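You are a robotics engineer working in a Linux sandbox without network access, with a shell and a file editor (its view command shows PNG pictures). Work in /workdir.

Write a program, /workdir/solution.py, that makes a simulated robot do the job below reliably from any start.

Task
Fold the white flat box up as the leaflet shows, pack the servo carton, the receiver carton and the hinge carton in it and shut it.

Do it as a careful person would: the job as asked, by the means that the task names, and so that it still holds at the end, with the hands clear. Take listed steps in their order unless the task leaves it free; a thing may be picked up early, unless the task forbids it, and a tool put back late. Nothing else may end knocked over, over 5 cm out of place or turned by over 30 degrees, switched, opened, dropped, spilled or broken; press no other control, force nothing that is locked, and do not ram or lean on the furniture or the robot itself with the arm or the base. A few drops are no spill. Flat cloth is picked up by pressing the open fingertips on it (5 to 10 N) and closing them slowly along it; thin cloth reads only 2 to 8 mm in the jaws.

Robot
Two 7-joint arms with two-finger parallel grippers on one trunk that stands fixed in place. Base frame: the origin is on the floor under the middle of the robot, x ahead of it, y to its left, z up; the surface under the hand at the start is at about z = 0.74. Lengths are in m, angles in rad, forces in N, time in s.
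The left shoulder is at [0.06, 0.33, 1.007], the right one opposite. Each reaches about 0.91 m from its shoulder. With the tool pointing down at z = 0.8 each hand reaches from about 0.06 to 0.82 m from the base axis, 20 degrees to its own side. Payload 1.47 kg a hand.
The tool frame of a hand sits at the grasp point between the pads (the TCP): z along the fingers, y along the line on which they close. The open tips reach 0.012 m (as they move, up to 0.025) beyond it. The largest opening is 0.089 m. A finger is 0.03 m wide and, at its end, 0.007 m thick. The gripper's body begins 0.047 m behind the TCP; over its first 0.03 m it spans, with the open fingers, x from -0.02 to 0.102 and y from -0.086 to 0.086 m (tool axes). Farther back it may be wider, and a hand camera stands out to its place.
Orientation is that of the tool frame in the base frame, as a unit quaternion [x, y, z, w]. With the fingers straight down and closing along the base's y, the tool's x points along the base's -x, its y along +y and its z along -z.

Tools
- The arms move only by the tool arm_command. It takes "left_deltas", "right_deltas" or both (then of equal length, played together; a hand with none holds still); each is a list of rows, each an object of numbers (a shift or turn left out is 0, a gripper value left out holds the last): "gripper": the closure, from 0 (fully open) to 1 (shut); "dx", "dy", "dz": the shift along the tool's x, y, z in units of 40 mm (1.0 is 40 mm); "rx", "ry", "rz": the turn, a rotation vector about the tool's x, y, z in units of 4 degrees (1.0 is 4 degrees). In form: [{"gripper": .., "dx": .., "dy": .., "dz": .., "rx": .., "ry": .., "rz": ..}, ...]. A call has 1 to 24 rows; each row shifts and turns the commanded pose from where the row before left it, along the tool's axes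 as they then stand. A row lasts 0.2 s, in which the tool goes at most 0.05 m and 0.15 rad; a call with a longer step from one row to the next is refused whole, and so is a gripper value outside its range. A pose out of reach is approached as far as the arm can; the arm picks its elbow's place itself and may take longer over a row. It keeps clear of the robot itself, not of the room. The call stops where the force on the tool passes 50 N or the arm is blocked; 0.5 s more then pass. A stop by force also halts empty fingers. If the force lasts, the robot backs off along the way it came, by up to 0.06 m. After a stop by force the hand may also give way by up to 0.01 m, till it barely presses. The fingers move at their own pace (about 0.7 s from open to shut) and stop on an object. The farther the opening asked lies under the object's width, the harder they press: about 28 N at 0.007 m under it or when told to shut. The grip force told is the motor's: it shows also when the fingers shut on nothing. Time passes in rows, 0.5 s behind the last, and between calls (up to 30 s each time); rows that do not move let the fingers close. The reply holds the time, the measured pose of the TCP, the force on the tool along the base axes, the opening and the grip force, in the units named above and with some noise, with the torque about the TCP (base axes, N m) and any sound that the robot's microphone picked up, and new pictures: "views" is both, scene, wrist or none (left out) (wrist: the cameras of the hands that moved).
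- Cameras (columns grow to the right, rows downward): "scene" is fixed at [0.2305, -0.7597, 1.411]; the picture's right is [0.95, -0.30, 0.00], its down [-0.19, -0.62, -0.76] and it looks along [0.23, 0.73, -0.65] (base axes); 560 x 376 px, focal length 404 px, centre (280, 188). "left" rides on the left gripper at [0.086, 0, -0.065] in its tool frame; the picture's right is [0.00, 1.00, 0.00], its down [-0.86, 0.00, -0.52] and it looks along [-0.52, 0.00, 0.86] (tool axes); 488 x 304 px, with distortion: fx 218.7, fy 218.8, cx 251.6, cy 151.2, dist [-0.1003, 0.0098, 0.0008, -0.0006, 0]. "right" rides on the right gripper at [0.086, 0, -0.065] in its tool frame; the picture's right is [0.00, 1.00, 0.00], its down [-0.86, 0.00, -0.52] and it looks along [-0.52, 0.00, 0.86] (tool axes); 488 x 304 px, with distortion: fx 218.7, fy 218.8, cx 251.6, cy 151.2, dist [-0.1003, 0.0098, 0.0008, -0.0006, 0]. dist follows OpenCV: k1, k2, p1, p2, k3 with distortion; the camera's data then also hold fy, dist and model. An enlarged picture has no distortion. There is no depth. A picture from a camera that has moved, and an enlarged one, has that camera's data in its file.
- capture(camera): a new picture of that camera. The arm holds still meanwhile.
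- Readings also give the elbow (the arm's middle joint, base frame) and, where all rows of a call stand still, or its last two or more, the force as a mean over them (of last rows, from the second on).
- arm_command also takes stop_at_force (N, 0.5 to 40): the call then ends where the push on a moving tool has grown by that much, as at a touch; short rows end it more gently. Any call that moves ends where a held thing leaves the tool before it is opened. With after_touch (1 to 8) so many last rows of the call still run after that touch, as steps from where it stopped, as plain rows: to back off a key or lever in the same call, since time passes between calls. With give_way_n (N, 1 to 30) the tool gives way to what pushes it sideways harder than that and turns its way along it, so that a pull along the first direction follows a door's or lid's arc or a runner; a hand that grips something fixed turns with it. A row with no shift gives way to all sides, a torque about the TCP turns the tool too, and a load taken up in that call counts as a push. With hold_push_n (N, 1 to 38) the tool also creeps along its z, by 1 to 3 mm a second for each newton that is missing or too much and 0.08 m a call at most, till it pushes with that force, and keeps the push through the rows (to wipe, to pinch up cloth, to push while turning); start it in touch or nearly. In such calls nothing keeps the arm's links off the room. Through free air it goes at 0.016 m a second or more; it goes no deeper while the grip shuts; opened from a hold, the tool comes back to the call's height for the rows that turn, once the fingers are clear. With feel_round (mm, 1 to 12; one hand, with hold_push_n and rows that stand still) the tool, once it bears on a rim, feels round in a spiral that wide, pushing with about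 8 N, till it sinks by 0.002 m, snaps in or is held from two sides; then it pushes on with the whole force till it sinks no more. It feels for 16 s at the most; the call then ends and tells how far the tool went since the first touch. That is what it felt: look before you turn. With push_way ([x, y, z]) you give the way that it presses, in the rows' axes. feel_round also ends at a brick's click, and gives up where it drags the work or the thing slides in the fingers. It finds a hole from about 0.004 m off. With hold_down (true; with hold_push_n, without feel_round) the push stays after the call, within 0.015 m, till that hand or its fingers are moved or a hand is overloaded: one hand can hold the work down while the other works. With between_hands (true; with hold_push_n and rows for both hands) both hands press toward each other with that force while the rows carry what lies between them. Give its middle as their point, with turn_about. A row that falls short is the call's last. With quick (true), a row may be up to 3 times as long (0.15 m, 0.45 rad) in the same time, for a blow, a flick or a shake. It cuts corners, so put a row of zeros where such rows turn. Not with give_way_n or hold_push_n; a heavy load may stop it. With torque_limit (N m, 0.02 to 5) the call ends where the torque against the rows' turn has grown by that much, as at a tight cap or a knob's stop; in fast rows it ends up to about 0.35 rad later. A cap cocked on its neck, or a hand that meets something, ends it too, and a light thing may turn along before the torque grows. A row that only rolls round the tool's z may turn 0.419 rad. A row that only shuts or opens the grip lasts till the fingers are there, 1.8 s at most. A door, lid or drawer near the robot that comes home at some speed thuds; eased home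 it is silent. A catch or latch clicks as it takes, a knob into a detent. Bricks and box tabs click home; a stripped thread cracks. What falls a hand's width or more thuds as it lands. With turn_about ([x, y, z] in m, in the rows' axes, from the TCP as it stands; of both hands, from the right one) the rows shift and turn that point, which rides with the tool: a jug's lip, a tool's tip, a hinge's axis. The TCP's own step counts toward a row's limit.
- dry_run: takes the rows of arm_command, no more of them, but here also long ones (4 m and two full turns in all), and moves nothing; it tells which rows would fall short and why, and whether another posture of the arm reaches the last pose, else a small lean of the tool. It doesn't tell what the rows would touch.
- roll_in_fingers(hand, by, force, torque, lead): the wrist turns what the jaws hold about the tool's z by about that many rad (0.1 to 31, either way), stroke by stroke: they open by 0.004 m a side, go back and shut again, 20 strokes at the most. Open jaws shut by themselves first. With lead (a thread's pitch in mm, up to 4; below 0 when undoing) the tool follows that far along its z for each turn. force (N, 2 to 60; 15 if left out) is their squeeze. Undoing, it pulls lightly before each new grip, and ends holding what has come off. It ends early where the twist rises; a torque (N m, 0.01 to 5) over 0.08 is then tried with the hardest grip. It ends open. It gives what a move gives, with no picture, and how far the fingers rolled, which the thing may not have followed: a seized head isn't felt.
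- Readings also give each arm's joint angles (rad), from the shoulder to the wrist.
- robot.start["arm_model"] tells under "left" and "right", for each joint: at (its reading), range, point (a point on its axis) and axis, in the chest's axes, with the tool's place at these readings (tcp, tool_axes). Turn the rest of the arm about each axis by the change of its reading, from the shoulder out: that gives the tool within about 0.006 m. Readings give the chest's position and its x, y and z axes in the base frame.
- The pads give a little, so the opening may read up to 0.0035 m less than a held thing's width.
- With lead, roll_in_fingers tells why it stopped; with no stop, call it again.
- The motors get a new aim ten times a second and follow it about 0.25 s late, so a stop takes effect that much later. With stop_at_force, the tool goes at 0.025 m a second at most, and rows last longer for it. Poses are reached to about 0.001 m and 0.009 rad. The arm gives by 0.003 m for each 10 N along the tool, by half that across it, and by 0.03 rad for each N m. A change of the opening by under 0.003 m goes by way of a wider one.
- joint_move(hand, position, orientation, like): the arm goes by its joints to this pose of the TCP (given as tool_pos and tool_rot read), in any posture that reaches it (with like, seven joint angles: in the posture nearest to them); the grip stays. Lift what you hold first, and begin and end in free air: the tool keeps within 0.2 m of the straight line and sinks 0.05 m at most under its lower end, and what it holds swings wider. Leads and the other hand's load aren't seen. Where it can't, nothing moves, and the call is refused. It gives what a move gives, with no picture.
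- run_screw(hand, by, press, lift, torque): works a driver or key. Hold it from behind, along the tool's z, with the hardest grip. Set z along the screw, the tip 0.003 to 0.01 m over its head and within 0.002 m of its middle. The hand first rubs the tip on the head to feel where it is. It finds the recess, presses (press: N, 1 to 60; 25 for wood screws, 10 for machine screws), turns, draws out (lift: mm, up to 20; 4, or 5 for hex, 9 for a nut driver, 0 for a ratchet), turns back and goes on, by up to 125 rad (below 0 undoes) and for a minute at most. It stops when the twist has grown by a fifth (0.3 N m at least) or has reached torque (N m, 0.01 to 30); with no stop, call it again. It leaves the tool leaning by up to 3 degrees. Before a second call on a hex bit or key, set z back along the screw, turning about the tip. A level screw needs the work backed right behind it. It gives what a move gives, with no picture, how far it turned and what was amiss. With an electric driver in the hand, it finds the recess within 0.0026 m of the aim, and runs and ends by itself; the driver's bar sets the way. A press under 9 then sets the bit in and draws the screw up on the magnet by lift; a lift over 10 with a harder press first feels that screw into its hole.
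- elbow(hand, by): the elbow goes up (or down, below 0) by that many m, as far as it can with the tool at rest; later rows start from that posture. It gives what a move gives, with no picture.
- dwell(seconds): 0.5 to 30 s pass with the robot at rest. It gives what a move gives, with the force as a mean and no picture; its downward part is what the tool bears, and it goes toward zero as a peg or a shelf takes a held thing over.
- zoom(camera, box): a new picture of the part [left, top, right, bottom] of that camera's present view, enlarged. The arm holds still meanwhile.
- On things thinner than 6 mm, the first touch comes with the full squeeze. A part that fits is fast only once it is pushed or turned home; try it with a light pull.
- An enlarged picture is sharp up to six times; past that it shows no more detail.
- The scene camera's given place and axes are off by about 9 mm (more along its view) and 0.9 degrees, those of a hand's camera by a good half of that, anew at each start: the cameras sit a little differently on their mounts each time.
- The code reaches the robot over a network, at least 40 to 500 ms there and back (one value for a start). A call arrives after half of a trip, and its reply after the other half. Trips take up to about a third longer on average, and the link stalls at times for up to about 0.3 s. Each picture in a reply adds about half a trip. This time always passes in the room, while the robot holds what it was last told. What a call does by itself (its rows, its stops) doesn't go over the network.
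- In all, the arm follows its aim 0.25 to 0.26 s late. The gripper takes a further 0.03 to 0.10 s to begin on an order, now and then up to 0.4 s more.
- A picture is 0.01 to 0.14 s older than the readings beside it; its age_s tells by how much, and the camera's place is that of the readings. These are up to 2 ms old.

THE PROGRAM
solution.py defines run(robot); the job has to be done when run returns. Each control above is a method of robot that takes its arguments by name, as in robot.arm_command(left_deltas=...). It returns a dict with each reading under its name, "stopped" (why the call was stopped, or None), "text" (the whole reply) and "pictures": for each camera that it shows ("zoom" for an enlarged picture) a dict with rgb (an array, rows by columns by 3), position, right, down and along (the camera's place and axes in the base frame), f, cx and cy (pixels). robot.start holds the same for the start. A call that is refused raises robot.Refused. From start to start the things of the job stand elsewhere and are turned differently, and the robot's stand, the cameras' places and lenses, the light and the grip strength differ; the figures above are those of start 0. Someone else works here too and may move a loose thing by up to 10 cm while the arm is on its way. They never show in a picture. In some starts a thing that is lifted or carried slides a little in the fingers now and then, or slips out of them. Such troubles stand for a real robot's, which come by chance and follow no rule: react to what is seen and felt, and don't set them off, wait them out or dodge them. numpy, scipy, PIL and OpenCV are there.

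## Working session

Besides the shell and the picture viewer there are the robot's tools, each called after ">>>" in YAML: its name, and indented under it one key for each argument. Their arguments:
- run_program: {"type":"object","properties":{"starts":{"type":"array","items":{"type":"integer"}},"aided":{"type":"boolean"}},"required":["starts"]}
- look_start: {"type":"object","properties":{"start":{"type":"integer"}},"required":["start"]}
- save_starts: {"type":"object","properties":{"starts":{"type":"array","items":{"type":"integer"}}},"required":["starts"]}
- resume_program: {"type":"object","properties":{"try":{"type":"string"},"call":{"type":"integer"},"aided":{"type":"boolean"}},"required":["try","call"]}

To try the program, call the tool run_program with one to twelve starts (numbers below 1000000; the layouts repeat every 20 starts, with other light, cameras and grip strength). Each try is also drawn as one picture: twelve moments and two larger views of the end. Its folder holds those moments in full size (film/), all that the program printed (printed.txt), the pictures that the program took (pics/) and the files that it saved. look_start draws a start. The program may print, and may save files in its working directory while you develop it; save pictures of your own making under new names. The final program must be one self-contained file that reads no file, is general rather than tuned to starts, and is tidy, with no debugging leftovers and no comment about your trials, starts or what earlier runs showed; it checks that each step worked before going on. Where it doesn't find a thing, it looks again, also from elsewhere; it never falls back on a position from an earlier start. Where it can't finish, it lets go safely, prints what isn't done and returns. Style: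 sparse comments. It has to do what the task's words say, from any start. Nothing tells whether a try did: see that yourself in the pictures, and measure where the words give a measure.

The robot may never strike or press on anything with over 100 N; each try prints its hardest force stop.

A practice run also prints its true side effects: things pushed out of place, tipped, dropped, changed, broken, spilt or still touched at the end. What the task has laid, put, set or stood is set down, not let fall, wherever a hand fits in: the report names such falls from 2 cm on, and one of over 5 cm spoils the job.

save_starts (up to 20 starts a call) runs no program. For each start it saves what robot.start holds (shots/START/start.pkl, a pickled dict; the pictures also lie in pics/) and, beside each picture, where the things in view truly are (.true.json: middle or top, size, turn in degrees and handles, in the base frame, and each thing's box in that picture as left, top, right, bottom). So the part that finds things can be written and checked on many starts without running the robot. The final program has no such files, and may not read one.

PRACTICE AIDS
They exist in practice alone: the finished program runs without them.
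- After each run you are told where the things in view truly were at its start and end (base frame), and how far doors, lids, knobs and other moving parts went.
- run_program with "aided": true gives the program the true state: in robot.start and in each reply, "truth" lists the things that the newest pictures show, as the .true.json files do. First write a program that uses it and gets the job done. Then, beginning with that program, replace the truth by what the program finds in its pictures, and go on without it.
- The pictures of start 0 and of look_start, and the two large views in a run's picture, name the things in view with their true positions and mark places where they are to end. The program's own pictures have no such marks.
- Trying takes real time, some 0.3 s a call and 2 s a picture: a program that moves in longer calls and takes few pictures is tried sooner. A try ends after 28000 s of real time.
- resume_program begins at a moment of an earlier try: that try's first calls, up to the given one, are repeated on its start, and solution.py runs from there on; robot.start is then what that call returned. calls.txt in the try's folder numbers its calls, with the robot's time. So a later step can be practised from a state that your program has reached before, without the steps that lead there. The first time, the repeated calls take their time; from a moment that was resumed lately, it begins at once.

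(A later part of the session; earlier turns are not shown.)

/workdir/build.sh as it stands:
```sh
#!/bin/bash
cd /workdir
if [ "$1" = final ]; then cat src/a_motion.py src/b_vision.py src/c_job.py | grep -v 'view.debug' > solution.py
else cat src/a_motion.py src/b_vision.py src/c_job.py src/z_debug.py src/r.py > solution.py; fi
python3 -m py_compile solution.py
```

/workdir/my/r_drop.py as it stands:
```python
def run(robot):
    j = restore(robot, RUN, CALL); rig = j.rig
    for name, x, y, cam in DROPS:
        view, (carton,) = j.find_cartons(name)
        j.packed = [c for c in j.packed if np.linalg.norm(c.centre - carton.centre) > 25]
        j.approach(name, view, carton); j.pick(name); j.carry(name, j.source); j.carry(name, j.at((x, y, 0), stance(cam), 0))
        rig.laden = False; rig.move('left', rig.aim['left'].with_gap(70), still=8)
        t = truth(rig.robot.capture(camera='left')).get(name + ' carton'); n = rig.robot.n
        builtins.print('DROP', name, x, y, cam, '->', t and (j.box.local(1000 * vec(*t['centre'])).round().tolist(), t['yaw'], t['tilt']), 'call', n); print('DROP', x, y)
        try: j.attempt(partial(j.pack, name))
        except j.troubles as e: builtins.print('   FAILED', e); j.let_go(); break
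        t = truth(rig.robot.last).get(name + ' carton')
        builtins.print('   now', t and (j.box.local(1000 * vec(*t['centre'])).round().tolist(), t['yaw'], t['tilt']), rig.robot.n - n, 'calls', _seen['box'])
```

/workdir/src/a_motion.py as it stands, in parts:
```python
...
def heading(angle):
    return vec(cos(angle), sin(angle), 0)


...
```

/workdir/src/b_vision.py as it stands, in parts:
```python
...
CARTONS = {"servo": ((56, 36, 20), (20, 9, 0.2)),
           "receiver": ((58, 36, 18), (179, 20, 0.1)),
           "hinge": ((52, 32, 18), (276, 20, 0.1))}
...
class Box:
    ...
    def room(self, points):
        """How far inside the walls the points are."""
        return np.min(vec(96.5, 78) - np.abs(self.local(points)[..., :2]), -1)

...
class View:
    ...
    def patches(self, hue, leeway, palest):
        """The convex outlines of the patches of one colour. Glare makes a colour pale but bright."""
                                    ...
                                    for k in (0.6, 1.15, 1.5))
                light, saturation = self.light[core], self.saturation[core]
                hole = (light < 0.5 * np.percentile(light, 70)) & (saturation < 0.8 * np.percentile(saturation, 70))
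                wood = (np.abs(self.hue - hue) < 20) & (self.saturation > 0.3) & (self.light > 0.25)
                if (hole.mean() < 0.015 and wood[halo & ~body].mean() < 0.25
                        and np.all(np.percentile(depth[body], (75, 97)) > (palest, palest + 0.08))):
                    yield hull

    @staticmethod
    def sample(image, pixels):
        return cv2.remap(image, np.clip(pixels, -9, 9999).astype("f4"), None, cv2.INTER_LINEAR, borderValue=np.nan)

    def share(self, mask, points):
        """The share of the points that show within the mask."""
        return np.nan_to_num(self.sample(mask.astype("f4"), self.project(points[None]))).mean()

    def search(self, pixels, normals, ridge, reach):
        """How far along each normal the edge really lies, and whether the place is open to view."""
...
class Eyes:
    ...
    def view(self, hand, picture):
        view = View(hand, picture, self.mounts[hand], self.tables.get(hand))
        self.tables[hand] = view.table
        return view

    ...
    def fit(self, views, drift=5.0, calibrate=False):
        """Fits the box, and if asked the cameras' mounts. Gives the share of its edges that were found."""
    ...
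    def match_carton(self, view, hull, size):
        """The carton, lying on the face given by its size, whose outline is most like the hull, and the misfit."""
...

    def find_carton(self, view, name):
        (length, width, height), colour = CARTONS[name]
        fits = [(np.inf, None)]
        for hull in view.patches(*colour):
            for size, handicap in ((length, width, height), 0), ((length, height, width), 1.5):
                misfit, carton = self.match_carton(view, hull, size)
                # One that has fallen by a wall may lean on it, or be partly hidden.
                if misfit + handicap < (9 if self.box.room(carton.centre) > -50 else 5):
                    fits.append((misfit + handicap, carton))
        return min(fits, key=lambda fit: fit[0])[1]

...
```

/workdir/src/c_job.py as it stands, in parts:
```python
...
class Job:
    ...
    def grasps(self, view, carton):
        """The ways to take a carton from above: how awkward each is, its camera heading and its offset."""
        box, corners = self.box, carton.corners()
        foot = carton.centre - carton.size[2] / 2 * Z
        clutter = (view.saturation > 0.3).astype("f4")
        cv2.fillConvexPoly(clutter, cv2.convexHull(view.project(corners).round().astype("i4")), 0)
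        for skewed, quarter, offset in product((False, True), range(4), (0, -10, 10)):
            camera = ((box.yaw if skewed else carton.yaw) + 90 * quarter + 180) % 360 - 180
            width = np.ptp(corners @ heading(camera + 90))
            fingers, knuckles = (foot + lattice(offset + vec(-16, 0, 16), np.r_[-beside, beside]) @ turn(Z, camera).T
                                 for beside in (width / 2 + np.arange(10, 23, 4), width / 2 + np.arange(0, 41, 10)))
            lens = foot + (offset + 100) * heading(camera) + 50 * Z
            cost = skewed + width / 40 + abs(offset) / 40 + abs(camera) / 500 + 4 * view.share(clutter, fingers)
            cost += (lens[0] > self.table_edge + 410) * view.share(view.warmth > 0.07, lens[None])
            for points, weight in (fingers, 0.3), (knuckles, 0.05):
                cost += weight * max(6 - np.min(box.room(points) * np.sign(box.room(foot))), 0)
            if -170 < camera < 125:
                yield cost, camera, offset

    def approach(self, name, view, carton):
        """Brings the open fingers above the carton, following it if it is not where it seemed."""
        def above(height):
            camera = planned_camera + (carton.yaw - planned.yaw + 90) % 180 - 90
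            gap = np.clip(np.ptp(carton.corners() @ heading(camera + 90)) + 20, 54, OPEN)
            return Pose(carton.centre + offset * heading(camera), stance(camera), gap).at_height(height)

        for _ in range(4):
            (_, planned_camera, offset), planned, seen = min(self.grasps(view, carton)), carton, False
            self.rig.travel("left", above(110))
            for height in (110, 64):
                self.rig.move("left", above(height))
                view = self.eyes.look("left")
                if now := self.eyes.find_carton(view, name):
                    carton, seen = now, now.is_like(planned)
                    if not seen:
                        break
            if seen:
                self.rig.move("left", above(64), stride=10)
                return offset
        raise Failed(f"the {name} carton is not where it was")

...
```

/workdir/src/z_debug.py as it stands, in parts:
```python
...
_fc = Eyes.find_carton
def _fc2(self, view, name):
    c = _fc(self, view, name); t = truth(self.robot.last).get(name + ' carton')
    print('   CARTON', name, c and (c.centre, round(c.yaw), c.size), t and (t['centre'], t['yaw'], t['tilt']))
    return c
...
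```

```bash
cd /workdir && python3 - <<'E'
import re
p='src/b_vision.py'; s=open(p).read()
old=s[s.index("    def find_carton(self, view, name):"):s.index("    @staticmethod\n    def table_edge")]
new='''    def find_carton(self, view, name, before=None):
        """The carton, flat or on its side. In doubt it lies as it did before, or else flat."""
        (length, width, height), colour = CARTONS[name]
        sizes, fits = ((length, width, height), (length, height, width)), [(np.inf, None)]
        for hull, size in product(view.patches(*colour), sizes):
            misfit, carton = self.match_carton(view, hull, size)
            misfit += 1.5 * (size != (before.size if before else sizes[0]))
            # One that has fallen by a wall may lean on it, or be partly hidden.
            if misfit < (9 if self.box.room(carton.centre) > -50 else 5):
                fits.append((misfit, carton))
        return min(fits, key=lambda fit: fit[0])[1]

'''
s=s.replace(old,new); open(p,'w').write(s)
p='src/c_job.py'; s=open(p).read()
s=s.replace("if now := self.eyes.find_carton(view, name):\n                    carton, seen","if now := self.eyes.find_carton(view, name, carton):\n                    carton, seen")
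s=s.replace("""            for points, weight in (fingers, 0.3), (knuckles, 0.05):
""","""            sight = foot + 45 * heading(camera)
            for points, weight in (fingers, 0.3), (knuckles, 0.05), (sight, 0.03):
""")
open(p,'w').write(s)
p='src/z_debug.py'; s=open(p).read()
s=s.replace("def _fc2(self, view, name):\n    c = _fc(self, view, name)","def _fc2(self, view, name, *a):\n    c = _fc(self, view, name, *a)")
open(p,'w').write(s)
E
(echo "RUN, CALL = '051_start9', 305; DROPS = [('servo',0,62,0),('servo',0,96,0),('servo',0,70,0),('receiver',0,50,0),('receiver',0,108,10),('receiver',0,86,0),('hinge',10,35,0),('hinge',-20,0,0),('hinge',0,78,0)]"; cat my/r_drop.py) > src/r.py; ./build.sh
```

```text
(no output)
```

>>> resume_program:
  try: "051_start9"
  call: 305
  aided: true

```text
start 9: the program ran to its end; ended at 1120 s after 309 calls; force stops 0; side effects: none; picture: runs/054_start9/film.png
truly, at the start (base frame, m): white flat box middle [0.432, -0.158, 0.741], turned -150.0 degrees; servo carton middle [0.335, 0.08, 0.75], turned -158.0 degrees; white flat box inside top [0.433, -0.159, 0.743], turned -150.0 degrees; receiver carton middle [0.399, 0.168, 0.749], turned -7.0 degrees; hinge carton middle [0.51, 0.077, 0.749], turned -159.0 degrees; aileron servo middle [0.377, 0.255, 0.756], turned -82.0 degrees; wing rib middle [0.538, 0.204, 0.761], turned -90.0 degrees; white flat box lid middle [0.537, -0.341, 0.741], turned to 0.0 degrees (shut 90.0, open 0.0); wing rib middle [0.533, 0.232, 0.761], turned -90.0 degrees; wing rib middle [0.541, 0.26, 0.761], turned -90.0 degrees; white flat box back wall middle [0.486, -0.252, 0.741], turned to -0.0 degrees (shut 90.0, open 0.0); white flat box left lid wing middle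 [0.636, -0.288, 0.741], turned to 0.0 degrees (shut 90.0, open 0.0); white flat box lid flap middle [0.586, -0.426, 0.741], turned to 0.0 degrees (shut 90.0, open 0.0); wing rib middle [0.535, 0.288, 0.761], turned -90.0 degrees; white flat box right lid wing middle [0.441, -0.4, 0.741], turned to 0.0 degrees (shut 90.0, open 0.0); wing rib middle [0.54, 0.316, 0.761], turned -90.0 degrees
truly, at the end (base frame, m): white flat box middle [0.436, -0.091, 0.741], turned -180.0 degrees; servo carton middle [0.386, -0.093, 0.753], turned 91.0 degrees; white flat box inside top [0.436, -0.092, 0.743], turned -180.0 degrees; receiver carton middle [0.511, -0.12, 0.772], turned 91.0 degrees; hinge carton middle [0.51, 0.077, 0.749], turned -159.0 degrees; white flat box right lid wing middle [0.348, -0.266, 0.839], turned to 96.4 degrees (shut 90.0, open 0.0); white flat box lid flap middle [0.438, -0.337, 0.89], turned to 47.2 degrees (shut 90.0, open 0.0); white flat box left lid wing middle [0.527, -0.264, 0.839], turned to 96.2 degrees (shut 90.0, open 0.0); white flat box lid middle [0.437, -0.275, 0.821], turned to -0.5 degrees (shut 90.0, open 0.0); white flat box left side middle [0.533, -0.09, 0.768], turned to 89.0 degrees (shut 90.0, open 0.0); white flat box wall top middle [0.435, -0.012, 0.795], turned to 85.2 degrees (shut 90.0, open 0.0); white flat box left back ear middle [0.504, -0.17, 0.768], turned to 87.5 degrees (shut 90.0, open 0.0); white flat box inner wall middle [0.435, -0.016, 0.769], turned to 94.0 degrees (shut 90.0, open 0.0); white flat box front wall middle [0.435, -0.009, 0.768], turned to 89.5 degrees (shut 90.0, open 0.0); white flat box right back ear middle [0.369, -0.171, 0.769], turned to 87.2 degrees (shut 90.0, open 0.0); white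 flat box back wall middle [0.437, -0.193, 0.758], turned to 38.1 degrees (shut 90.0, open 0.0)
truly, parts that move: white flat box lid turns from 90 (shut) to 0 (open) degrees: 0 at the start, -0.5 to 0 on the way, -0.5 at the end; white flat box back wall turns from 90 (shut) to 0 (open) degrees: -0 at the start, -0 to 39.5 on the way, 38.1 at the end; white flat box left lid wing turns from 90 (shut) to 0 (open) degrees: 0 at the start, 0 to 96.3 on the way, 96.2 at the end; white flat box lid flap turns from 90 (shut) to 0 (open) degrees: 0 at the start, 0 to 47.2 on the way, 47.2 at the end; white flat box right lid wing turns from 90 (shut) to 0 (open) degrees: 0 at the start, 0 to 96.4 on the way, 96.4 at the end; white flat box wall top turns from 90 (shut) to 0 (open) degrees: 85.2 at the start, 85.2 to 85.2 on the way, 85.2 at the end; white flat box left back ear turns from 90 (shut) to 0 (open) degrees: 87.5 at the start, 87.5 to 87.5 on the way, 87.5 at the end; white flat box right back ear turns from 90 (shut) to 0 (open) degrees: 87.3 at the start, 87.2 to 87.3 on the way, 87.2 at the end
DROP servo 0 62 0 -> ([-7.0, 48.0, 21.0], 171.0, 90) call 15
   now ([-52.0, -1.0, 21.0], -90.0, 90) 25 calls 437,-91,1
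DROP servo 0 96 0 -> ([9.0, 96.0, 18.0], 0.0, 90) call 55
   now ([-51.0, -3.0, 21.0], -89.0, 90) 25 calls 436,-91,1
DROP servo 0 70 0 -> ([2.0, 51.0, 13.0], 1.0, 0) call 95
   now ([-51.0, -1.0, 13.0], 91.0, 0) 25 calls 436,-91,0
DROP receiver 0 50 0 -> ([2.0, 48.0, 12.0], 1.0, 0) call 135
   now ([54.0, -2.0, 12.0], 91.0, 0) 27 calls 436,-91,0
DROP receiver 0 108 10 -> ([-8.0, 138.0, 29.0], 69.0, 90) call 177
TROUBLE 216 the receiver carton does not lie well in the box
TROUBLE 244 the fingers missed the receiver carton
TROUBLE 270 the fingers missed the receiver carton
TROUBLE 304 the receiver carton is not where it was
   FAILED the receiver carton is not where it was
```

```bash
cd /workdir && grep -n "DROP\|CARTON\|look " runs/054_start9/log.txt | sed -n '/DROP 0 108/,$p' | cut -c1-170 | head -70
```

```text
108:DROP 0 108
110:[181] overview:2 look 36 
111:   CARTON receiver None ([0.427, 0.047, 0.769], 69.0, 90)
113:[183] overview:2 look 37 
114:   CARTON receiver None ([0.427, 0.047, 0.769], 69.0, 90)
116:[185] overview:2 look 38 
117:   CARTON receiver None ([0.427, 0.047, 0.769], 69.0, 90)
119:[187] overview:2 look 39 
120:   CARTON receiver None ([0.427, 0.047, 0.769], 69.0, 90)
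122:[189] overview:2 look 40 
123:   CARTON receiver (array([435.9,  26.8, 749. ]), 129, (58, 36, 18)) ([0.427, 0.047, 0.769], 69.0, 90)
125:[193] approach:12 look 41 
126:   CARTON receiver (array([418.9,  56.9, 758. ]), 148, (58, 18, 36)) ([0.427, 0.047, 0.769], 69.0, 90)
128:[197] approach:12 look 42 
129:   CARTON receiver (array([415.7,  52.6, 758. ]), 158, (58, 18, 36)) ([0.427, 0.047, 0.769], 69.0, 90)
130:[199] approach:12 look 43 
131:   CARTON receiver (array([414.6,  51.7, 758. ]), 159, (58, 18, 36)) ([0.427, 0.047, 0.769], 69.0, 90)
132:[206] look:1 look 44 
135:[214] look:1 look 45 
137:   CARTON receiver None ([0.496, -0.116, 0.772], 90.0, 90)
139:[216] look:1 look 46 
141:   CARTON receiver (array([ 507.5, -135.7,  752. ]), 118, (58, 36, 18)) ([0.496, -0.116, 0.772], 90.0, 90)
152:[226] overview:2 look 47 
155:[228] overview:2 look 48 
156:   CARTON receiver (array([ 515. , -137.3,  752. ]), 144, (58, 36, 18)) ([0.496, -0.116, 0.772], 90.0, 90)
158:[232] approach:12 look 49 
159:   CARTON receiver None ([0.496, -0.116, 0.772], 90.0, 90)
160:[234] approach:12 look 50 
161:   CARTON receiver (array([467.1, -96.8, 752. ]), 155, (58, 36, 18)) ([0.496, -0.116, 0.772], 90.0, 90)
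163:[239] approach:12 look 51 
164:   CARTON receiver None ([0.496, -0.116, 0.772], 90.0, 90)
165:[241] approach:12 look 52 
166:   CARTON receiver (array([ 466.3, -101.1,  752. ]), 166, (58, 36, 18)) ([0.496, -0.116, 0.772], 90.0, 90)
180:[251] overview:2 look 53 
183:[254] overview:2 look 54 
184:   CARTON receiver (array([ 520.7, -137. ,  752. ]), 145, (58, 36, 18)) ([0.5, -0.115, 0.772], 90.0, 90)
186:[258] approach:12 look 55 
187:   CARTON receiver None ([0.5, -0.115, 0.772], 90.0, 90)
188:[260] approach:12 look 56 
189:   CARTON receiver (array([471.3, -95.5, 752. ]), 154, (58, 36, 18)) ([0.5, -0.115, 0.772], 90.0, 90)
191:[265] approach:12 look 57 
192:   CARTON receiver None ([0.5, -0.115, 0.772], 90.0, 90)
193:[267] approach:12 look 58 
194:   CARTON receiver (array([469.6, -99.4, 752. ]), 151, (58, 36, 18)) ([0.5, -0.115, 0.772], 90.0, 90)
208:[277] overview:2 look 59 
211:[280] overview:2 look 60 
212:   CARTON receiver (array([ 536.3, -143.6,  749. ]), 137, (58, 36, 18)) ([0.511, -0.12, 0.772], 91.0, 90)
214:[284] approach:12 look 61 
215:   CARTON receiver None ([0.511, -0.12, 0.772], 91.0, 90)
216:[286] approach:12 look 62 
217:   CARTON receiver (array([467.7, -90.2, 752. ]), 91, (58, 36, 18)) ([0.511, -0.12, 0.772], 91.0, 90)
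219:[291] approach:12 look 63 
220:   CARTON receiver (array([ 519.1, -109.3,  761. ]), 22, (58, 18, 36)) ([0.511, -0.12, 0.772], 91.0, 90)
222:[295] approach:12 look 64 
223:   CARTON receiver None ([0.511, -0.12, 0.772], 91.0, 90)
224:[297] approach:12 look 65 
225:   CARTON receiver None ([0.511, -0.12, 0.772], 91.0, 90)
227:[302] approach:12 look 66 
228:   CARTON receiver None ([0.511, -0.12, 0.772], 91.0, 90)
229:[304] approach:12 look 67 
230:   CARTON receiver None ([0.511, -0.12, 0.772], 91.0, 90)
```

```bash
cd /workdir && : > src/r.py && ./build.sh
```

```text
(no output)
```

>>> run_program:
  starts: [20,23,26,32,27,39]
  aided: true

```text
start 20: the program ran to its end; ended at 820 s after 402 calls; force stops 0; side effects: none; picture: runs/055_start20/film.png
truly, at the start (base frame, m): white flat box middle [0.497, -0.105, 0.741], turned 152.0 degrees; servo carton middle [0.453, 0.152, 0.75], turned 19.0 degrees; white flat box inside top [0.497, -0.106, 0.743], turned 152.0 degrees; receiver carton middle [0.371, 0.115, 0.749], turned 157.0 degrees; hinge carton middle [0.682, 0.139, 0.749], turned -145.0 degrees; white flat box back wall middle [0.447, -0.2, 0.741], turned to -0.0 degrees (shut 90.0, open 0.0); aileron servo middle [0.427, 0.255, 0.756], turned -82.0 degrees; white flat box right back ear middle [0.338, -0.142, 0.741], turned to 0.0 degrees (shut 90.0, open 0.0); white flat box right side middle [0.389, -0.047, 0.741], turned to 0.0 degrees (shut 90.0, open 0.0); wing rib middle [0.588, 0.204, 0.761], turned -90.0 degrees; wing rib middle [0.583, 0.232, 0.761], turned -90.0 degrees; white flat box lid middle [0.398, -0.291, 0.741], turned to 0.0 degrees (shut 90.0, open 0.0); white flat box right front ear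 middle [0.439, 0.048, 0.741], turned to -0.0 degrees (shut 90.0, open 0.0); white flat box left back ear middle [0.555, -0.258, 0.741], turned to 0.0 degrees (shut 90.0, open 0.0); wing rib middle [0.591, 0.26, 0.761], turned -90.0 degrees; white flat box left side middle [0.606, -0.163, 0.741], turned to 0.0 degrees (shut 90.0, open 0.0)
truly, at the end (base frame, m): white flat box middle [0.487, -0.058, 0.741], turned -180.0 degrees; servo carton middle [0.49, -0.033, 0.753], turned 0.0 degrees; white flat box inside top [0.487, -0.059, 0.743], turned -180.0 degrees; receiver carton middle [0.44, -0.083, 0.752], turned -180.0 degrees; hinge carton middle [0.535, -0.083, 0.752], turned -180.0 degrees; aileron servo middle [0.427, 0.255, 0.756], turned -82.0 degrees; wing rib middle [0.588, 0.204, 0.761], turned -90.0 degrees; wing rib middle [0.583, 0.232, 0.761], turned -90.0 degrees; wing rib middle [0.591, 0.26, 0.761], turned -90.0 degrees; white flat box wall top middle [0.487, 0.021, 0.795], turned to 88.3 degrees (shut 90.0, open 0.0); wing rib middle [0.585, 0.288, 0.761], turned -90.0 degrees; white flat box back wall middle [0.487, -0.14, 0.768], turned to 87.7 degrees (shut 90.0, open 0.0); wing rib middle [0.59, 0.316, 0.761], turned -90.0 degrees; white flat box front wall middle [0.487, 0.024, 0.768], turned to 89.5 degrees (shut 90.0, open 0.0); white flat box inner wall middle [0.487, 0.017, 0.769], turned to 90.9 degrees (shut 90.0, open 0.0); white flat box lid flap middle [0.487, 0.013, 0.772], turned to 87.3 degrees (shut 90.0, open 0.0)
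truly, parts that move: white flat box back wall turns from 90 (shut) to 0 (open) degrees: -0 at the start, -1.3 to 90.5 on the way, 87.7 at the end; white flat box right back ear turns from 90 (shut) to 0 (open) degrees: 0 at the start, -61.4 to 152 on the way, 89.5 at the end; white flat box right side turns from 90 (shut) to 0 (open) degrees: 0 at the start, 0 to 155.8 on the way, 89.3 at the end; white flat box lid turns from 90 (shut) to 0 (open) degrees: 0 at the start, -0.4 to 92.5 on the way, 92.5 at the end; white flat box right front ear turns from 90 (shut) to 0 (open) degrees: -0 at the start, -61.5 to 152.1 on the way, 89.6 at the end; white flat box left back ear turns from 90 (shut) to 0 (open) degrees: 0 at the start, -70 to 153.1 on the way, 89.5 at the end; white flat box left side turns from 90 (shut) to 0 (open) degrees: 0 at the start, 0 to 158.4 on the way, 89.3 at the end; white flat box right lid wing turns from 90 (shut) to 0 (open) degrees: 0 at the start, 0 to 164.1 on the way, 95.5 at the end
{'bw': '88', 'fw': '90', 'lbe': '90', 'ls': '89', 'l': '92', 'rbe': '90', 'rfe': '90', 'rlw': '96', 'rs': '89', 'box': '487,-58,0', 'tilt': '0', 'llw': '96', 'lf': '87', 'iw': '91', 'lfe': '90', 'wt': '88'} calls 402 The box is folded, packed and shut.

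start 23: the program ran to its end; ended at 753 s after 401 calls; force stops 0; side effects: none; picture: runs/055_start23/film.png
truly, at the start (base frame, m): white flat box middle [0.496, -0.05, 0.741], turned 178.0 degrees; servo carton middle [0.454, 0.197, 0.75], turned -156.0 degrees; white flat box inside top [0.496, -0.051, 0.743], turned 178.0 degrees; receiver carton middle [0.362, 0.263, 0.749], turned -24.0 degrees; hinge carton middle [0.672, 0.241, 0.749], turned -6.0 degrees; aileron servo middle [0.427, 0.355, 0.756], turned -82.0 degrees; wing rib middle [0.588, 0.304, 0.761], turned -90.0 degrees; wing rib middle [0.583, 0.332, 0.761], turned -90.0 degrees; wing rib middle [0.591, 0.36, 0.761], turned -90.0 degrees; wing rib middle [0.585, 0.388, 0.761], turned -90.0 degrees; white flat box back wall middle [0.492, -0.158, 0.741], turned to -0.0 degrees (shut 90.0, open 0.0); wing rib middle [0.59, 0.416, 0.761], turned -90.0 degrees; root brace middle [0.447, 0.465, 0.752], turned -90.0 degrees; white flat box inner wall middle [0.502, 0.118, 0.741], turned to -0.0 degrees (shut 90.0, open 0.0); servo mount middle [0.391, 0.465, 0.755], turned -90.0 degrees; white flat box right back ear middle [0.37, -0.153, 0.741], turned to 0.0 degrees (shut 90.0, open 0.0)
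truly, at the end (base frame, m): white flat box middle [0.488, 0.025, 0.741], turned -180.0 degrees; servo carton middle [0.49, 0.048, 0.753], turned -180.0 degrees; white flat box inside top [0.488, 0.023, 0.743], turned -180.0 degrees; receiver carton middle [0.442, -0.002, 0.752], turned 1.0 degrees; hinge carton middle [0.536, 0.0, 0.752], turned 0.0 degrees; wing rib middle [0.588, 0.304, 0.761], turned -90.0 degrees; wing rib middle [0.583, 0.332, 0.761], turned -90.0 degrees; aileron servo middle [0.427, 0.355, 0.756], turned -82.0 degrees; wing rib middle [0.591, 0.36, 0.761], turned -90.0 degrees; white flat box wall top middle [0.488, 0.103, 0.795], turned to 87.5 degrees (shut 90.0, open 0.0); wing rib middle [0.585, 0.388, 0.761], turned -90.0 degrees; white flat box back wall middle [0.489, -0.058, 0.768], turned to 87.7 degrees (shut 90.0, open 0.0); white flat box front wall middle [0.488, 0.106, 0.768], turned to 89.5 degrees (shut 90.0, open 0.0); white flat box inner wall middle [0.488, 0.099, 0.769], turned to 91.7 degrees (shut 90.0, open 0.0); white flat box lid flap middle [0.488, 0.095, 0.771], turned to 87.0 degrees (shut 90.0, open 0.0); wing rib middle [0.59, 0.416, 0.761], turned -90.0 degrees
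truly, parts that move: white flat box back wall turns from 90 (shut) to 0 (open) degrees: -0 at the start, -1.1 to 90.5 on the way, 87.7 at the end; white flat box inner wall turns from 90 (shut) to 0 (open) degrees: -0 at the start, -0 to 125.8 on the way, 91.7 at the end; white flat box right back ear turns from 90 (shut) to 0 (open) degrees: 0 at the start, -58.8 to 152.4 on the way, 89.5 at the end; white flat box right side turns from 90 (shut) to 0 (open) degrees: 0 at the start, 0 to 155 on the way, 89.3 at the end; white flat box lid turns from 90 (shut) to 0 (open) degrees: 0 at the start, -0.4 to 92.8 on the way, 92.8 at the end; white flat box right lid wing turns from 90 (shut) to 0 (open) degrees: 0 at the start, 0 to 164.1 on the way, 95.1 at the end; white flat box left back ear turns from 90 (shut) to 0 (open) degrees: 0 at the start, -70.8 to 150.6 on the way, 89.5 at the end; white flat box right front ear turns from 90 (shut) to 0 (open) degrees: -0 at the start, -58.9 to 152 on the way, 89.6 at the end
{'bw': '88', 'fw': '90', 'lbe': '90', 'llw': '96', 'ls': '89', 'l': '93', 'rbe': '90', 'rfe': '90', 'rlw': '95', 'rs': '89', 'wt': '88', 'box': '488,25,0', 'tilt': '0', 'iw': '92', 'lf': '87', 'lfe': '90'} calls 401 The box is folded, packed and shut.

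start 26: the program ran to its end; ended at 831 s after 427 calls; force stops 0; side effects: none; picture: runs/055_start26/film.png
truly, at the start (base frame, m): white flat box middle [0.538, -0.071, 0.741], turned 169.0 degrees; servo carton middle [0.477, 0.229, 0.75], turned 74.0 degrees; white flat box inside top [0.538, -0.073, 0.743], turned 169.0 degrees; receiver carton middle [0.644, 0.171, 0.749], turned 171.0 degrees; hinge carton middle [0.42, 0.142, 0.749], turned 152.0 degrees; white flat box right back ear middle [0.397, -0.153, 0.741], turned to 0.0 degrees (shut 90.0, open 0.0); wing rib middle [0.587, 0.304, 0.761], turned -90.0 degrees; white flat box back wall middle [0.518, -0.177, 0.741], turned to -0.0 degrees (shut 90.0, open 0.0); aileron servo middle [0.427, 0.355, 0.756], turned -82.0 degrees; wing rib middle [0.583, 0.332, 0.761], turned -90.0 degrees; white flat box right lid wing middle [0.387, -0.26, 0.741], turned to 0.0 degrees (shut 90.0, open 0.0); white flat box right side middle [0.417, -0.048, 0.741], turned to 0.0 degrees (shut 90.0, open 0.0); wing rib middle [0.591, 0.36, 0.761], turned -90.0 degrees; white flat box lid middle [0.498, -0.278, 0.741], turned to 0.0 degrees (shut 90.0, open 0.0); wing rib middle [0.585, 0.388, 0.761], turned -90.0 degrees; wing rib middle [0.59, 0.416, 0.761], turned -90.0 degrees
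truly, at the end (base frame, m): white flat box middle [0.488, -0.028, 0.741], turned -179.0 degrees; servo carton middle [0.49, -0.003, 0.753], turned 1.0 degrees; white flat box inside top [0.488, -0.03, 0.743], turned -179.0 degrees; receiver carton middle [0.442, -0.054, 0.752], turned -179.0 degrees; hinge carton middle [0.535, -0.054, 0.752], turned -179.0 degrees; wing rib middle [0.587, 0.304, 0.761], turned -90.0 degrees; white flat box wall top middle [0.487, 0.05, 0.795], turned to 86.7 degrees (shut 90.0, open 0.0); wing rib middle [0.583, 0.332, 0.761], turned -90.0 degrees; aileron servo middle [0.427, 0.355, 0.756], turned -82.0 degrees; white flat box back wall middle [0.489, -0.111, 0.768], turned to 87.6 degrees (shut 90.0, open 0.0); white flat box front wall middle [0.487, 0.054, 0.768], turned to 89.5 degrees (shut 90.0, open 0.0); white flat box lid flap middle [0.487, 0.042, 0.773], turned to 87.7 degrees (shut 90.0, open 0.0); white flat box inner wall middle [0.487, 0.046, 0.769], turned to 92.5 degrees (shut 90.0, open 0.0); wing rib middle [0.591, 0.36, 0.761], turned -90.0 degrees; white flat box left back ear middle [0.556, -0.106, 0.768], turned to 89.5 degrees (shut 90.0, open 0.0); white flat box right back ear middle [0.421, -0.108, 0.768], turned to 89.5 degrees (shut 90.0, open 0.0)
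truly, parts that move: white flat box right back ear turns from 90 (shut) to 0 (open) degrees: 0 at the start, -58.5 to 151.5 on the way, 89.5 at the end; white flat box back wall turns from 90 (shut) to 0 (open) degrees: -0 at the start, -1.5 to 90.5 on the way, 87.6 at the end; white flat box right lid wing turns from 90 (shut) to 0 (open) degrees: 0 at the start, 0 to 164.3 on the way, 95.4 at the end; white flat box right side turns from 90 (shut) to 0 (open) degrees: 0 at the start, 0 to 154.9 on the way, 89.2 at the end; white flat box lid turns from 90 (shut) to 0 (open) degrees: 0 at the start, -0.5 to 92 on the way, 92 at the end; white flat box left back ear turns from 90 (shut) to 0 (open) degrees: 0 at the start, -71.9 to 153.5 on the way, 89.5 at the end; white flat box lid flap turns from 90 (shut) to 0 (open) degrees: 0 at the start, 0 to 117.1 on the way, 87.7 at the end; white flat box right front ear turns from 90 (shut) to 0 (open) degrees: -0 at the start, -58.6 to 151.7 on the way, 89.6 at the end
TROUBLE 311 the fingers missed the servo carton
{'bw': '88', 'fw': '90', 'lbe': '90', 'llw': '97', 'ls': '89', 'l': '92', 'lf': '88', 'rbe': '90', 'rfe': '90', 'rlw': '95', 'rs': '89', 'box': '488,-28,1', 'tilt': '0', 'iw': '92', 'wt': '87', 'lfe': '90'} calls 427 The box is folded, packed and shut.

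start 32: the program ran to its end; ended at 914 s after 442 calls; force stops 0; side effects: none; picture: runs/055_start32/film.png
truly, at the start (base frame, m): white flat box middle [0.348, -0.135, 0.741], turned 173.0 degrees; servo carton middle [0.621, 0.173, 0.75], turned -114.0 degrees; white flat box inside top [0.348, -0.136, 0.743], turned 173.0 degrees; receiver carton middle [0.363, 0.137, 0.749], turned -75.0 degrees; hinge carton middle [0.533, 0.12, 0.749], turned -119.0 degrees; white flat box left side middle [0.471, -0.149, 0.741], turned to 0.0 degrees (shut 90.0, open 0.0); white flat box left back ear middle [0.458, -0.256, 0.741], turned to 0.0 degrees (shut 90.0, open 0.0); white flat box left front ear middle [0.483, -0.042, 0.741], turned to -0.0 degrees (shut 90.0, open 0.0); white flat box back wall middle [0.336, -0.242, 0.741], turned to -0.0 degrees (shut 90.0, open 0.0); white flat box front wall middle [0.361, -0.027, 0.741], turned to -0.0 degrees (shut 90.0, open 0.0); wing rib middle [0.483, 0.232, 0.761], turned -90.0 degrees; aileron servo middle [0.327, 0.255, 0.756], turned -82.0 degrees; wing rib middle [0.488, 0.204, 0.761], turned -90.0 degrees; wing rib middle [0.491, 0.26, 0.761], turned -90.0 degrees; leaflet middle [0.693, -0.221, 0.873], turned -91.0 degrees; wing rib middle [0.485, 0.288, 0.761], turned -90.0 degrees
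truly, at the end (base frame, m): white flat box middle [0.399, -0.043, 0.741], turned -178.0 degrees; servo carton middle [0.399, -0.019, 0.753], turned -179.0 degrees; white flat box inside top [0.399, -0.045, 0.743], turned -178.0 degrees; receiver carton middle [0.353, -0.071, 0.752], turned 1.0 degrees; hinge carton middle [0.445, -0.067, 0.752], turned -178.0 degrees; aileron servo middle [0.327, 0.255, 0.756], turned -82.0 degrees; wing rib middle [0.488, 0.204, 0.761], turned -90.0 degrees; wing rib middle [0.483, 0.232, 0.761], turned -90.0 degrees; wing rib middle [0.491, 0.26, 0.761], turned -90.0 degrees; wing rib middle [0.485, 0.288, 0.761], turned -90.0 degrees; white flat box wall top middle [0.396, 0.035, 0.795], turned to 89.0 degrees (shut 90.0, open 0.0); wing rib middle [0.49, 0.316, 0.761], turned -90.0 degrees; white flat box back wall middle [0.401, -0.126, 0.768], turned to 87.7 degrees (shut 90.0, open 0.0); white flat box front wall middle [0.396, 0.039, 0.768], turned to 89.5 degrees (shut 90.0, open 0.0); wing rib middle [0.482, 0.344, 0.761], turned -90.0 degrees; white flat box inner wall middle [0.396, 0.031, 0.769], turned to 90.2 degrees (shut 90.0, open 0.0)
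truly, parts that move: white flat box left side turns from 90 (shut) to 0 (open) degrees: 0 at the start, 0 to 158.4 on the way, 89.4 at the end; white flat box left back ear turns from 90 (shut) to 0 (open) degrees: 0 at the start, -69.8 to 150.2 on the way, 89.5 at the end; white flat box left front ear turns from 90 (shut) to 0 (open) degrees: -0 at the start, -69.9 to 151.5 on the way, 89.6 at the end; white flat box back wall turns from 90 (shut) to 0 (open) degrees: -0 at the start, -1.1 to 90.5 on the way, 87.7 at the end; white flat box front wall turns from 90 (shut) to 0 (open) degrees: -0 at the start, -0.1 to 90.6 on the way, 89.5 at the end; white flat box wall top turns from 90 (shut) to 0 (open) degrees: -0 at the start, -0.2 to 93 on the way, 89 at the end; white flat box inner wall turns from 90 (shut) to 0 (open) degrees: -0 at the start, -0 to 128.2 on the way, 90.2 at the end; white flat box right back ear turns from 90 (shut) to 0 (open) degrees: 0 at the start, -61 to 150.7 on the way, 89.5 at the end
TROUBLE 373 the fingers missed the hinge carton
{'bw': '88', 'fw': '90', 'iw': '90', 'lbe': '90', 'lfe': '90', 'ls': '89', 'wt': '89', 'box': '399,-43,2', 'tilt': '0', 'l': '93', 'rbe': '90', 'rlw': '95', 'rs': '89', 'rfe': '90', 'llw': '96', 'lf': '87'} calls 442 The box is folded, packed and shut.

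start 27: the program ran to its end; ended at 810 s after 405 calls; force stops 0; side effects: none; picture: runs/055_start27/film.png
truly, at the start (base frame, m): white flat box middle [0.484, -0.166, 0.741], turned 160.0 degrees; servo carton middle [0.342, 0.062, 0.75], turned -33.0 degrees; white flat box inside top [0.483, -0.168, 0.743], turned 160.0 degrees; receiver carton middle [0.549, 0.117, 0.749], turned 171.0 degrees; hinge carton middle [0.647, 0.102, 0.749], turned 87.0 degrees; white flat box right side middle [0.368, -0.123, 0.741], turned to 0.0 degrees (shut 90.0, open 0.0); white flat box back wall middle [0.446, -0.268, 0.741], turned to -0.0 degrees (shut 90.0, open 0.0); white flat box right back ear middle [0.331, -0.224, 0.741], turned to 0.0 degrees (shut 90.0, open 0.0); wing rib middle [0.538, 0.204, 0.761], turned -90.0 degrees; white flat box front wall middle [0.521, -0.065, 0.741], turned to -0.0 degrees (shut 90.0, open 0.0); wing rib middle [0.533, 0.232, 0.761], turned -90.0 degrees; white flat box right front ear middle [0.406, -0.022, 0.741], turned to -0.0 degrees (shut 90.0, open 0.0); aileron servo middle [0.377, 0.255, 0.756], turned -82.0 degrees; white flat box wall top middle [0.532, -0.037, 0.741], turned to -0.0 degrees (shut 90.0, open 0.0); white flat box left side middle [0.599, -0.209, 0.741], turned to 0.0 degrees (shut 90.0, open 0.0); wing rib middle [0.541, 0.26, 0.761], turned -90.0 degrees
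truly, at the end (base frame, m): white flat box middle [0.441, -0.115, 0.741], turned -180.0 degrees; servo carton middle [0.443, -0.091, 0.753], turned 1.0 degrees; white flat box inside top [0.441, -0.117, 0.743], turned -180.0 degrees; receiver carton middle [0.395, -0.142, 0.752], turned -180.0 degrees; hinge carton middle [0.491, -0.14, 0.752], turned -180.0 degrees; wing rib middle [0.538, 0.204, 0.761], turned -90.0 degrees; white flat box wall top middle [0.441, -0.037, 0.795], turned to 88.0 degrees (shut 90.0, open 0.0); wing rib middle [0.533, 0.232, 0.761], turned -90.0 degrees; aileron servo middle [0.377, 0.255, 0.756], turned -82.0 degrees; white flat box back wall middle [0.442, -0.198, 0.768], turned to 87.7 degrees (shut 90.0, open 0.0); wing rib middle [0.541, 0.26, 0.761], turned -90.0 degrees; white flat box front wall middle [0.441, -0.034, 0.768], turned to 89.5 degrees (shut 90.0, open 0.0); white flat box inner wall middle [0.441, -0.041, 0.769], turned to 91.3 degrees (shut 90.0, open 0.0); white flat box lid flap middle [0.441, -0.045, 0.771], turned to 86.9 degrees (shut 90.0, open 0.0); white flat box left back ear middle [0.509, -0.193, 0.768], turned to 89.5 degrees (shut 90.0, open 0.0); white flat box right back ear middle [0.375, -0.194, 0.768], turned to 89.5 degrees (shut 90.0, open 0.0)
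truly, parts that move: white flat box right side turns from 90 (shut) to 0 (open) degrees: 0 at the start, 0 to 157.8 on the way, 89.3 at the end; white flat box back wall turns from 90 (shut) to 0 (open) degrees: -0 at the start, -1.2 to 90.5 on the way, 87.7 at the end; white flat box right back ear turns from 90 (shut) to 0 (open) degrees: 0 at the start, -68.1 to 153 on the way, 89.5 at the end; white flat box front wall turns from 90 (shut) to 0 (open) degrees: -0 at the start, -0.1 to 90.5 on the way, 89.5 at the end; white flat box right front ear turns from 90 (shut) to 0 (open) degrees: -0 at the start, -68.2 to 149.9 on the way, 89.6 at the end; white flat box wall top turns from 90 (shut) to 0 (open) degrees: -0 at the start, -0 to 91.7 on the way, 88 at the end; white flat box left side turns from 90 (shut) to 0 (open) degrees: 0 at the start, 0 to 158.3 on the way, 89.3 at the end; white flat box left back ear turns from 90 (shut) to 0 (open) degrees: 0 at the start, -69.5 to 154.1 on the way, 89.5 at the end
{'bw': '88', 'fw': '90', 'lbe': '90', 'ls': '89', 'l': '93', 'rbe': '90', 'rfe': '90', 'rlw': '97', 'rs': '89', 'wt': '88', 'box': '441,-115,0', 'tilt': '0', 'iw': '91', 'lfe': '90', 'llw': '96', 'lf': '87'} calls 405 The box is folded, packed and shut.

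start 39: the program ran to its end; ended at 754 s after 400 calls; force stops 0; side effects: none; picture: runs/055_start39/film.png
truly, at the start (base frame, m): white flat box middle [0.415, -0.093, 0.741], turned 158.0 degrees; servo carton middle [0.328, 0.149, 0.75], turned -151.0 degrees; white flat box inside top [0.414, -0.095, 0.743], turned 158.0 degrees; receiver carton middle [0.536, 0.181, 0.749], turned 117.0 degrees; hinge carton middle [0.428, 0.206, 0.749], turned -119.0 degrees; white flat box left side middle [0.53, -0.139, 0.741], turned to 0.0 degrees (shut 90.0, open 0.0); white flat box back wall middle [0.375, -0.194, 0.741], turned to -0.0 degrees (shut 90.0, open 0.0); white flat box left back ear middle [0.49, -0.239, 0.741], turned to 0.0 degrees (shut 90.0, open 0.0); white flat box front wall middle [0.455, 0.007, 0.741], turned to -0.0 degrees (shut 90.0, open 0.0); white flat box left front ear middle [0.569, -0.039, 0.741], turned to -0.0 degrees (shut 90.0, open 0.0); wing rib middle [0.533, 0.282, 0.761], turned -90.0 degrees; wing rib middle [0.538, 0.254, 0.761], turned -90.0 degrees; white flat box right side middle [0.301, -0.048, 0.741], turned to 0.0 degrees (shut 90.0, open 0.0); white flat box wall top middle [0.466, 0.035, 0.741], turned to -0.0 degrees (shut 90.0, open 0.0); wing rib middle [0.541, 0.31, 0.761], turned -90.0 degrees; wing rib middle [0.535, 0.338, 0.761], turned -90.0 degrees
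truly, at the end (base frame, m): white flat box middle [0.435, -0.02, 0.741], turned -180.0 degrees; servo carton middle [0.436, 0.004, 0.753], turned -179.0 degrees; white flat box inside top [0.435, -0.021, 0.743], turned -180.0 degrees; receiver carton middle [0.389, -0.045, 0.752], turned -180.0 degrees; hinge carton middle [0.484, -0.044, 0.752], turned -179.0 degrees; wing rib middle [0.538, 0.254, 0.761], turned -90.0 degrees; aileron servo middle [0.377, 0.305, 0.756], turned -82.0 degrees; wing rib middle [0.533, 0.282, 0.761], turned -90.0 degrees; wing rib middle [0.541, 0.31, 0.761], turned -90.0 degrees; white flat box wall top middle [0.435, 0.059, 0.795], turned to 87.3 degrees (shut 90.0, open 0.0); wing rib middle [0.535, 0.338, 0.761], turned -90.0 degrees; white flat box front wall middle [0.435, 0.062, 0.768], turned to 89.5 degrees (shut 90.0, open 0.0); white flat box back wall middle [0.436, -0.102, 0.768], turned to 87.7 degrees (shut 90.0, open 0.0); white flat box inner wall middle [0.435, 0.055, 0.769], turned to 91.9 degrees (shut 90.0, open 0.0); white flat box lid flap middle [0.435, 0.051, 0.772], turned to 87.3 degrees (shut 90.0, open 0.0); wing rib middle [0.54, 0.366, 0.761], turned -90.0 degrees
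truly, parts that move: white flat box left side turns from 90 (shut) to 0 (open) degrees: 0 at the start, 0 to 158.9 on the way, 89.3 at the end; white flat box back wall turns from 90 (shut) to 0 (open) degrees: -0 at the start, -1.1 to 90.5 on the way, 87.7 at the end; white flat box left back ear turns from 90 (shut) to 0 (open) degrees: 0 at the start, -71.7 to 153 on the way, 89.5 at the end; white flat box front wall turns from 90 (shut) to 0 (open) degrees: -0 at the start, -0.1 to 90.6 on the way, 89.5 at the end; white flat box left front ear turns from 90 (shut) to 0 (open) degrees: -0 at the start, -71.7 to 152.6 on the way, 89.6 at the end; white flat box right side turns from 90 (shut) to 0 (open) degrees: 0 at the start, 0 to 157 on the way, 89.3 at the end; white flat box wall top turns from 90 (shut) to 0 (open) degrees: -0 at the start, -0 to 90.8 on the way, 87.3 at the end; white flat box right back ear turns from 90 (shut) to 0 (open) degrees: 0 at the start, -65.5 to 152.6 on the way, 89.5 at the end
{'bw': '88', 'fw': '90', 'iw': '92', 'lbe': '90', 'lfe': '90', 'llw': '95', 'ls': '89', 'l': '92', 'rbe': '90', 'rs': '89', 'wt': '87', 'box': '435,-20,0', 'tilt': '0', 'lf': '87', 'rfe': '90', 'rlw': '95'} calls 400 The box is folded, packed and shut.
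```

```bash
cd /workdir; for r in 055_start26:servo 055_start32:hinge; do echo == $r; grep -n "CARTON ${r#*:}\|Trying\|NOTE" runs/${r%:*}/log.txt | cut -c1-190 | tail -16; done; sed -n 303,313p runs/055_start26/calls.txt | cut -c1-200
```

```text
== 055_start26:servo
27:   CARTON servo (array([478.3, 229.3, 750. ]), 72, (56, 36, 20)) ([0.477, 0.229, 0.75], 74.0, 0)
124:   NOTE 166 ['stopped in row 4 (left hand): the held thing left the tool; the commanded pose is now the measured one']
135:   NOTE 180 ['heard: click, click']
151:   CARTON servo (array([478.4, 229.3, 750. ]), 73, (56, 36, 20)) ([0.477, 0.229, 0.75], 74.0, 0)
230:   CARTON servo (array([478.9, 229. , 750. ]), 72, (56, 36, 20)) ([0.477, 0.229, 0.75], 74.0, 0)
233:   CARTON servo (array([477.4, 227.9, 750. ]), 74, (56, 36, 20)) ([0.477, 0.229, 0.75], 74.0, 0)
235:   CARTON servo (array([477.6, 227.8, 750. ]), 74, (56, 36, 20)) ([0.477, 0.229, 0.75], 74.0, 0)
247:Trying again: the fingers missed the servo carton.
253:   CARTON servo (array([536.3, 176.5, 750. ]), 70, (56, 36, 20)) ([0.535, 0.176, 0.75], 73.0, 0)
256:   CARTON servo (array([535.2, 175.1, 750. ]), 72, (56, 36, 20)) ([0.535, 0.176, 0.75], 73.0, 0)
258:   CARTON servo (array([534.8, 175.4, 750. ]), 73, (56, 36, 20)) ([0.535, 0.176, 0.75], 73.0, 0)
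264:   CARTON servo (array([488.8,  -2.7, 753. ]), 0, (56, 36, 20)) ([0.49, -0.003, 0.753], 0.0, 0)
== 055_start32:hinge
25:   CARTON hinge (array([535., 120., 749.]), 58, (52, 32, 18)) ([0.533, 0.12, 0.749], -119.0, 0)
142:   NOTE 180 ['stopped in row 2 (left hand): the held thing left the tool; the commanded pose is now the measured one']
151:   NOTE 190 ['stopped in row 5 (left hand): the held thing left the tool; the commanded pose is now the measured one']
155:   NOTE 197 ['heard: click, click']
169:   CARTON hinge (array([534.8, 120.2, 749. ]), 60, (52, 32, 18)) ([0.533, 0.12, 0.749], -119.0, 0)
279:   CARTON hinge (array([534.8, 119.7, 749. ]), 60, (52, 32, 18)) ([0.533, 0.12, 0.749], -119.0, 0)
282:   CARTON hinge (array([532.4, 118.8, 749. ]), 61, (52, 32, 18)) ([0.533, 0.12, 0.749], -119.0, 0)
284:   CARTON hinge (array([532.8, 119.2, 749. ]), 61, (52, 32, 18)) ([0.533, 0.12, 0.749], -119.0, 0)
296:Trying again: the fingers missed the hinge carton.
302:   CARTON hinge (array([583. , 131.7, 749. ]), 59, (52, 32, 18)) ([0.581, 0.131, 0.749], -116.0, 0)
305:   CARTON hinge (array([580. , 130.1, 749. ]), 63, (52, 32, 18)) ([0.581, 0.131, 0.749], -116.0, 0)
307:   CARTON hinge (array([580.2, 130.1, 749. ]), 63, (52, 32, 18)) ([0.581, 0.131, 0.749], -116.0, 0)
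313:   CARTON hinge (array([442.8, -65.7, 752. ]), 2, (52, 32, 18)) ([0.444, -0.065, 0.752], -179.0, 0)
303 595.1 s arm_command
304 600.4 s joint_move
305 601.2 s arm_command
306 601.3 s capture
307 602.5 s arm_command
308 602.6 s capture
309 603.6 s arm_command
310 609.0 s arm_command
311 610.9 s arm_command
312 611.0 s capture
313 612.3 s arm_command
```

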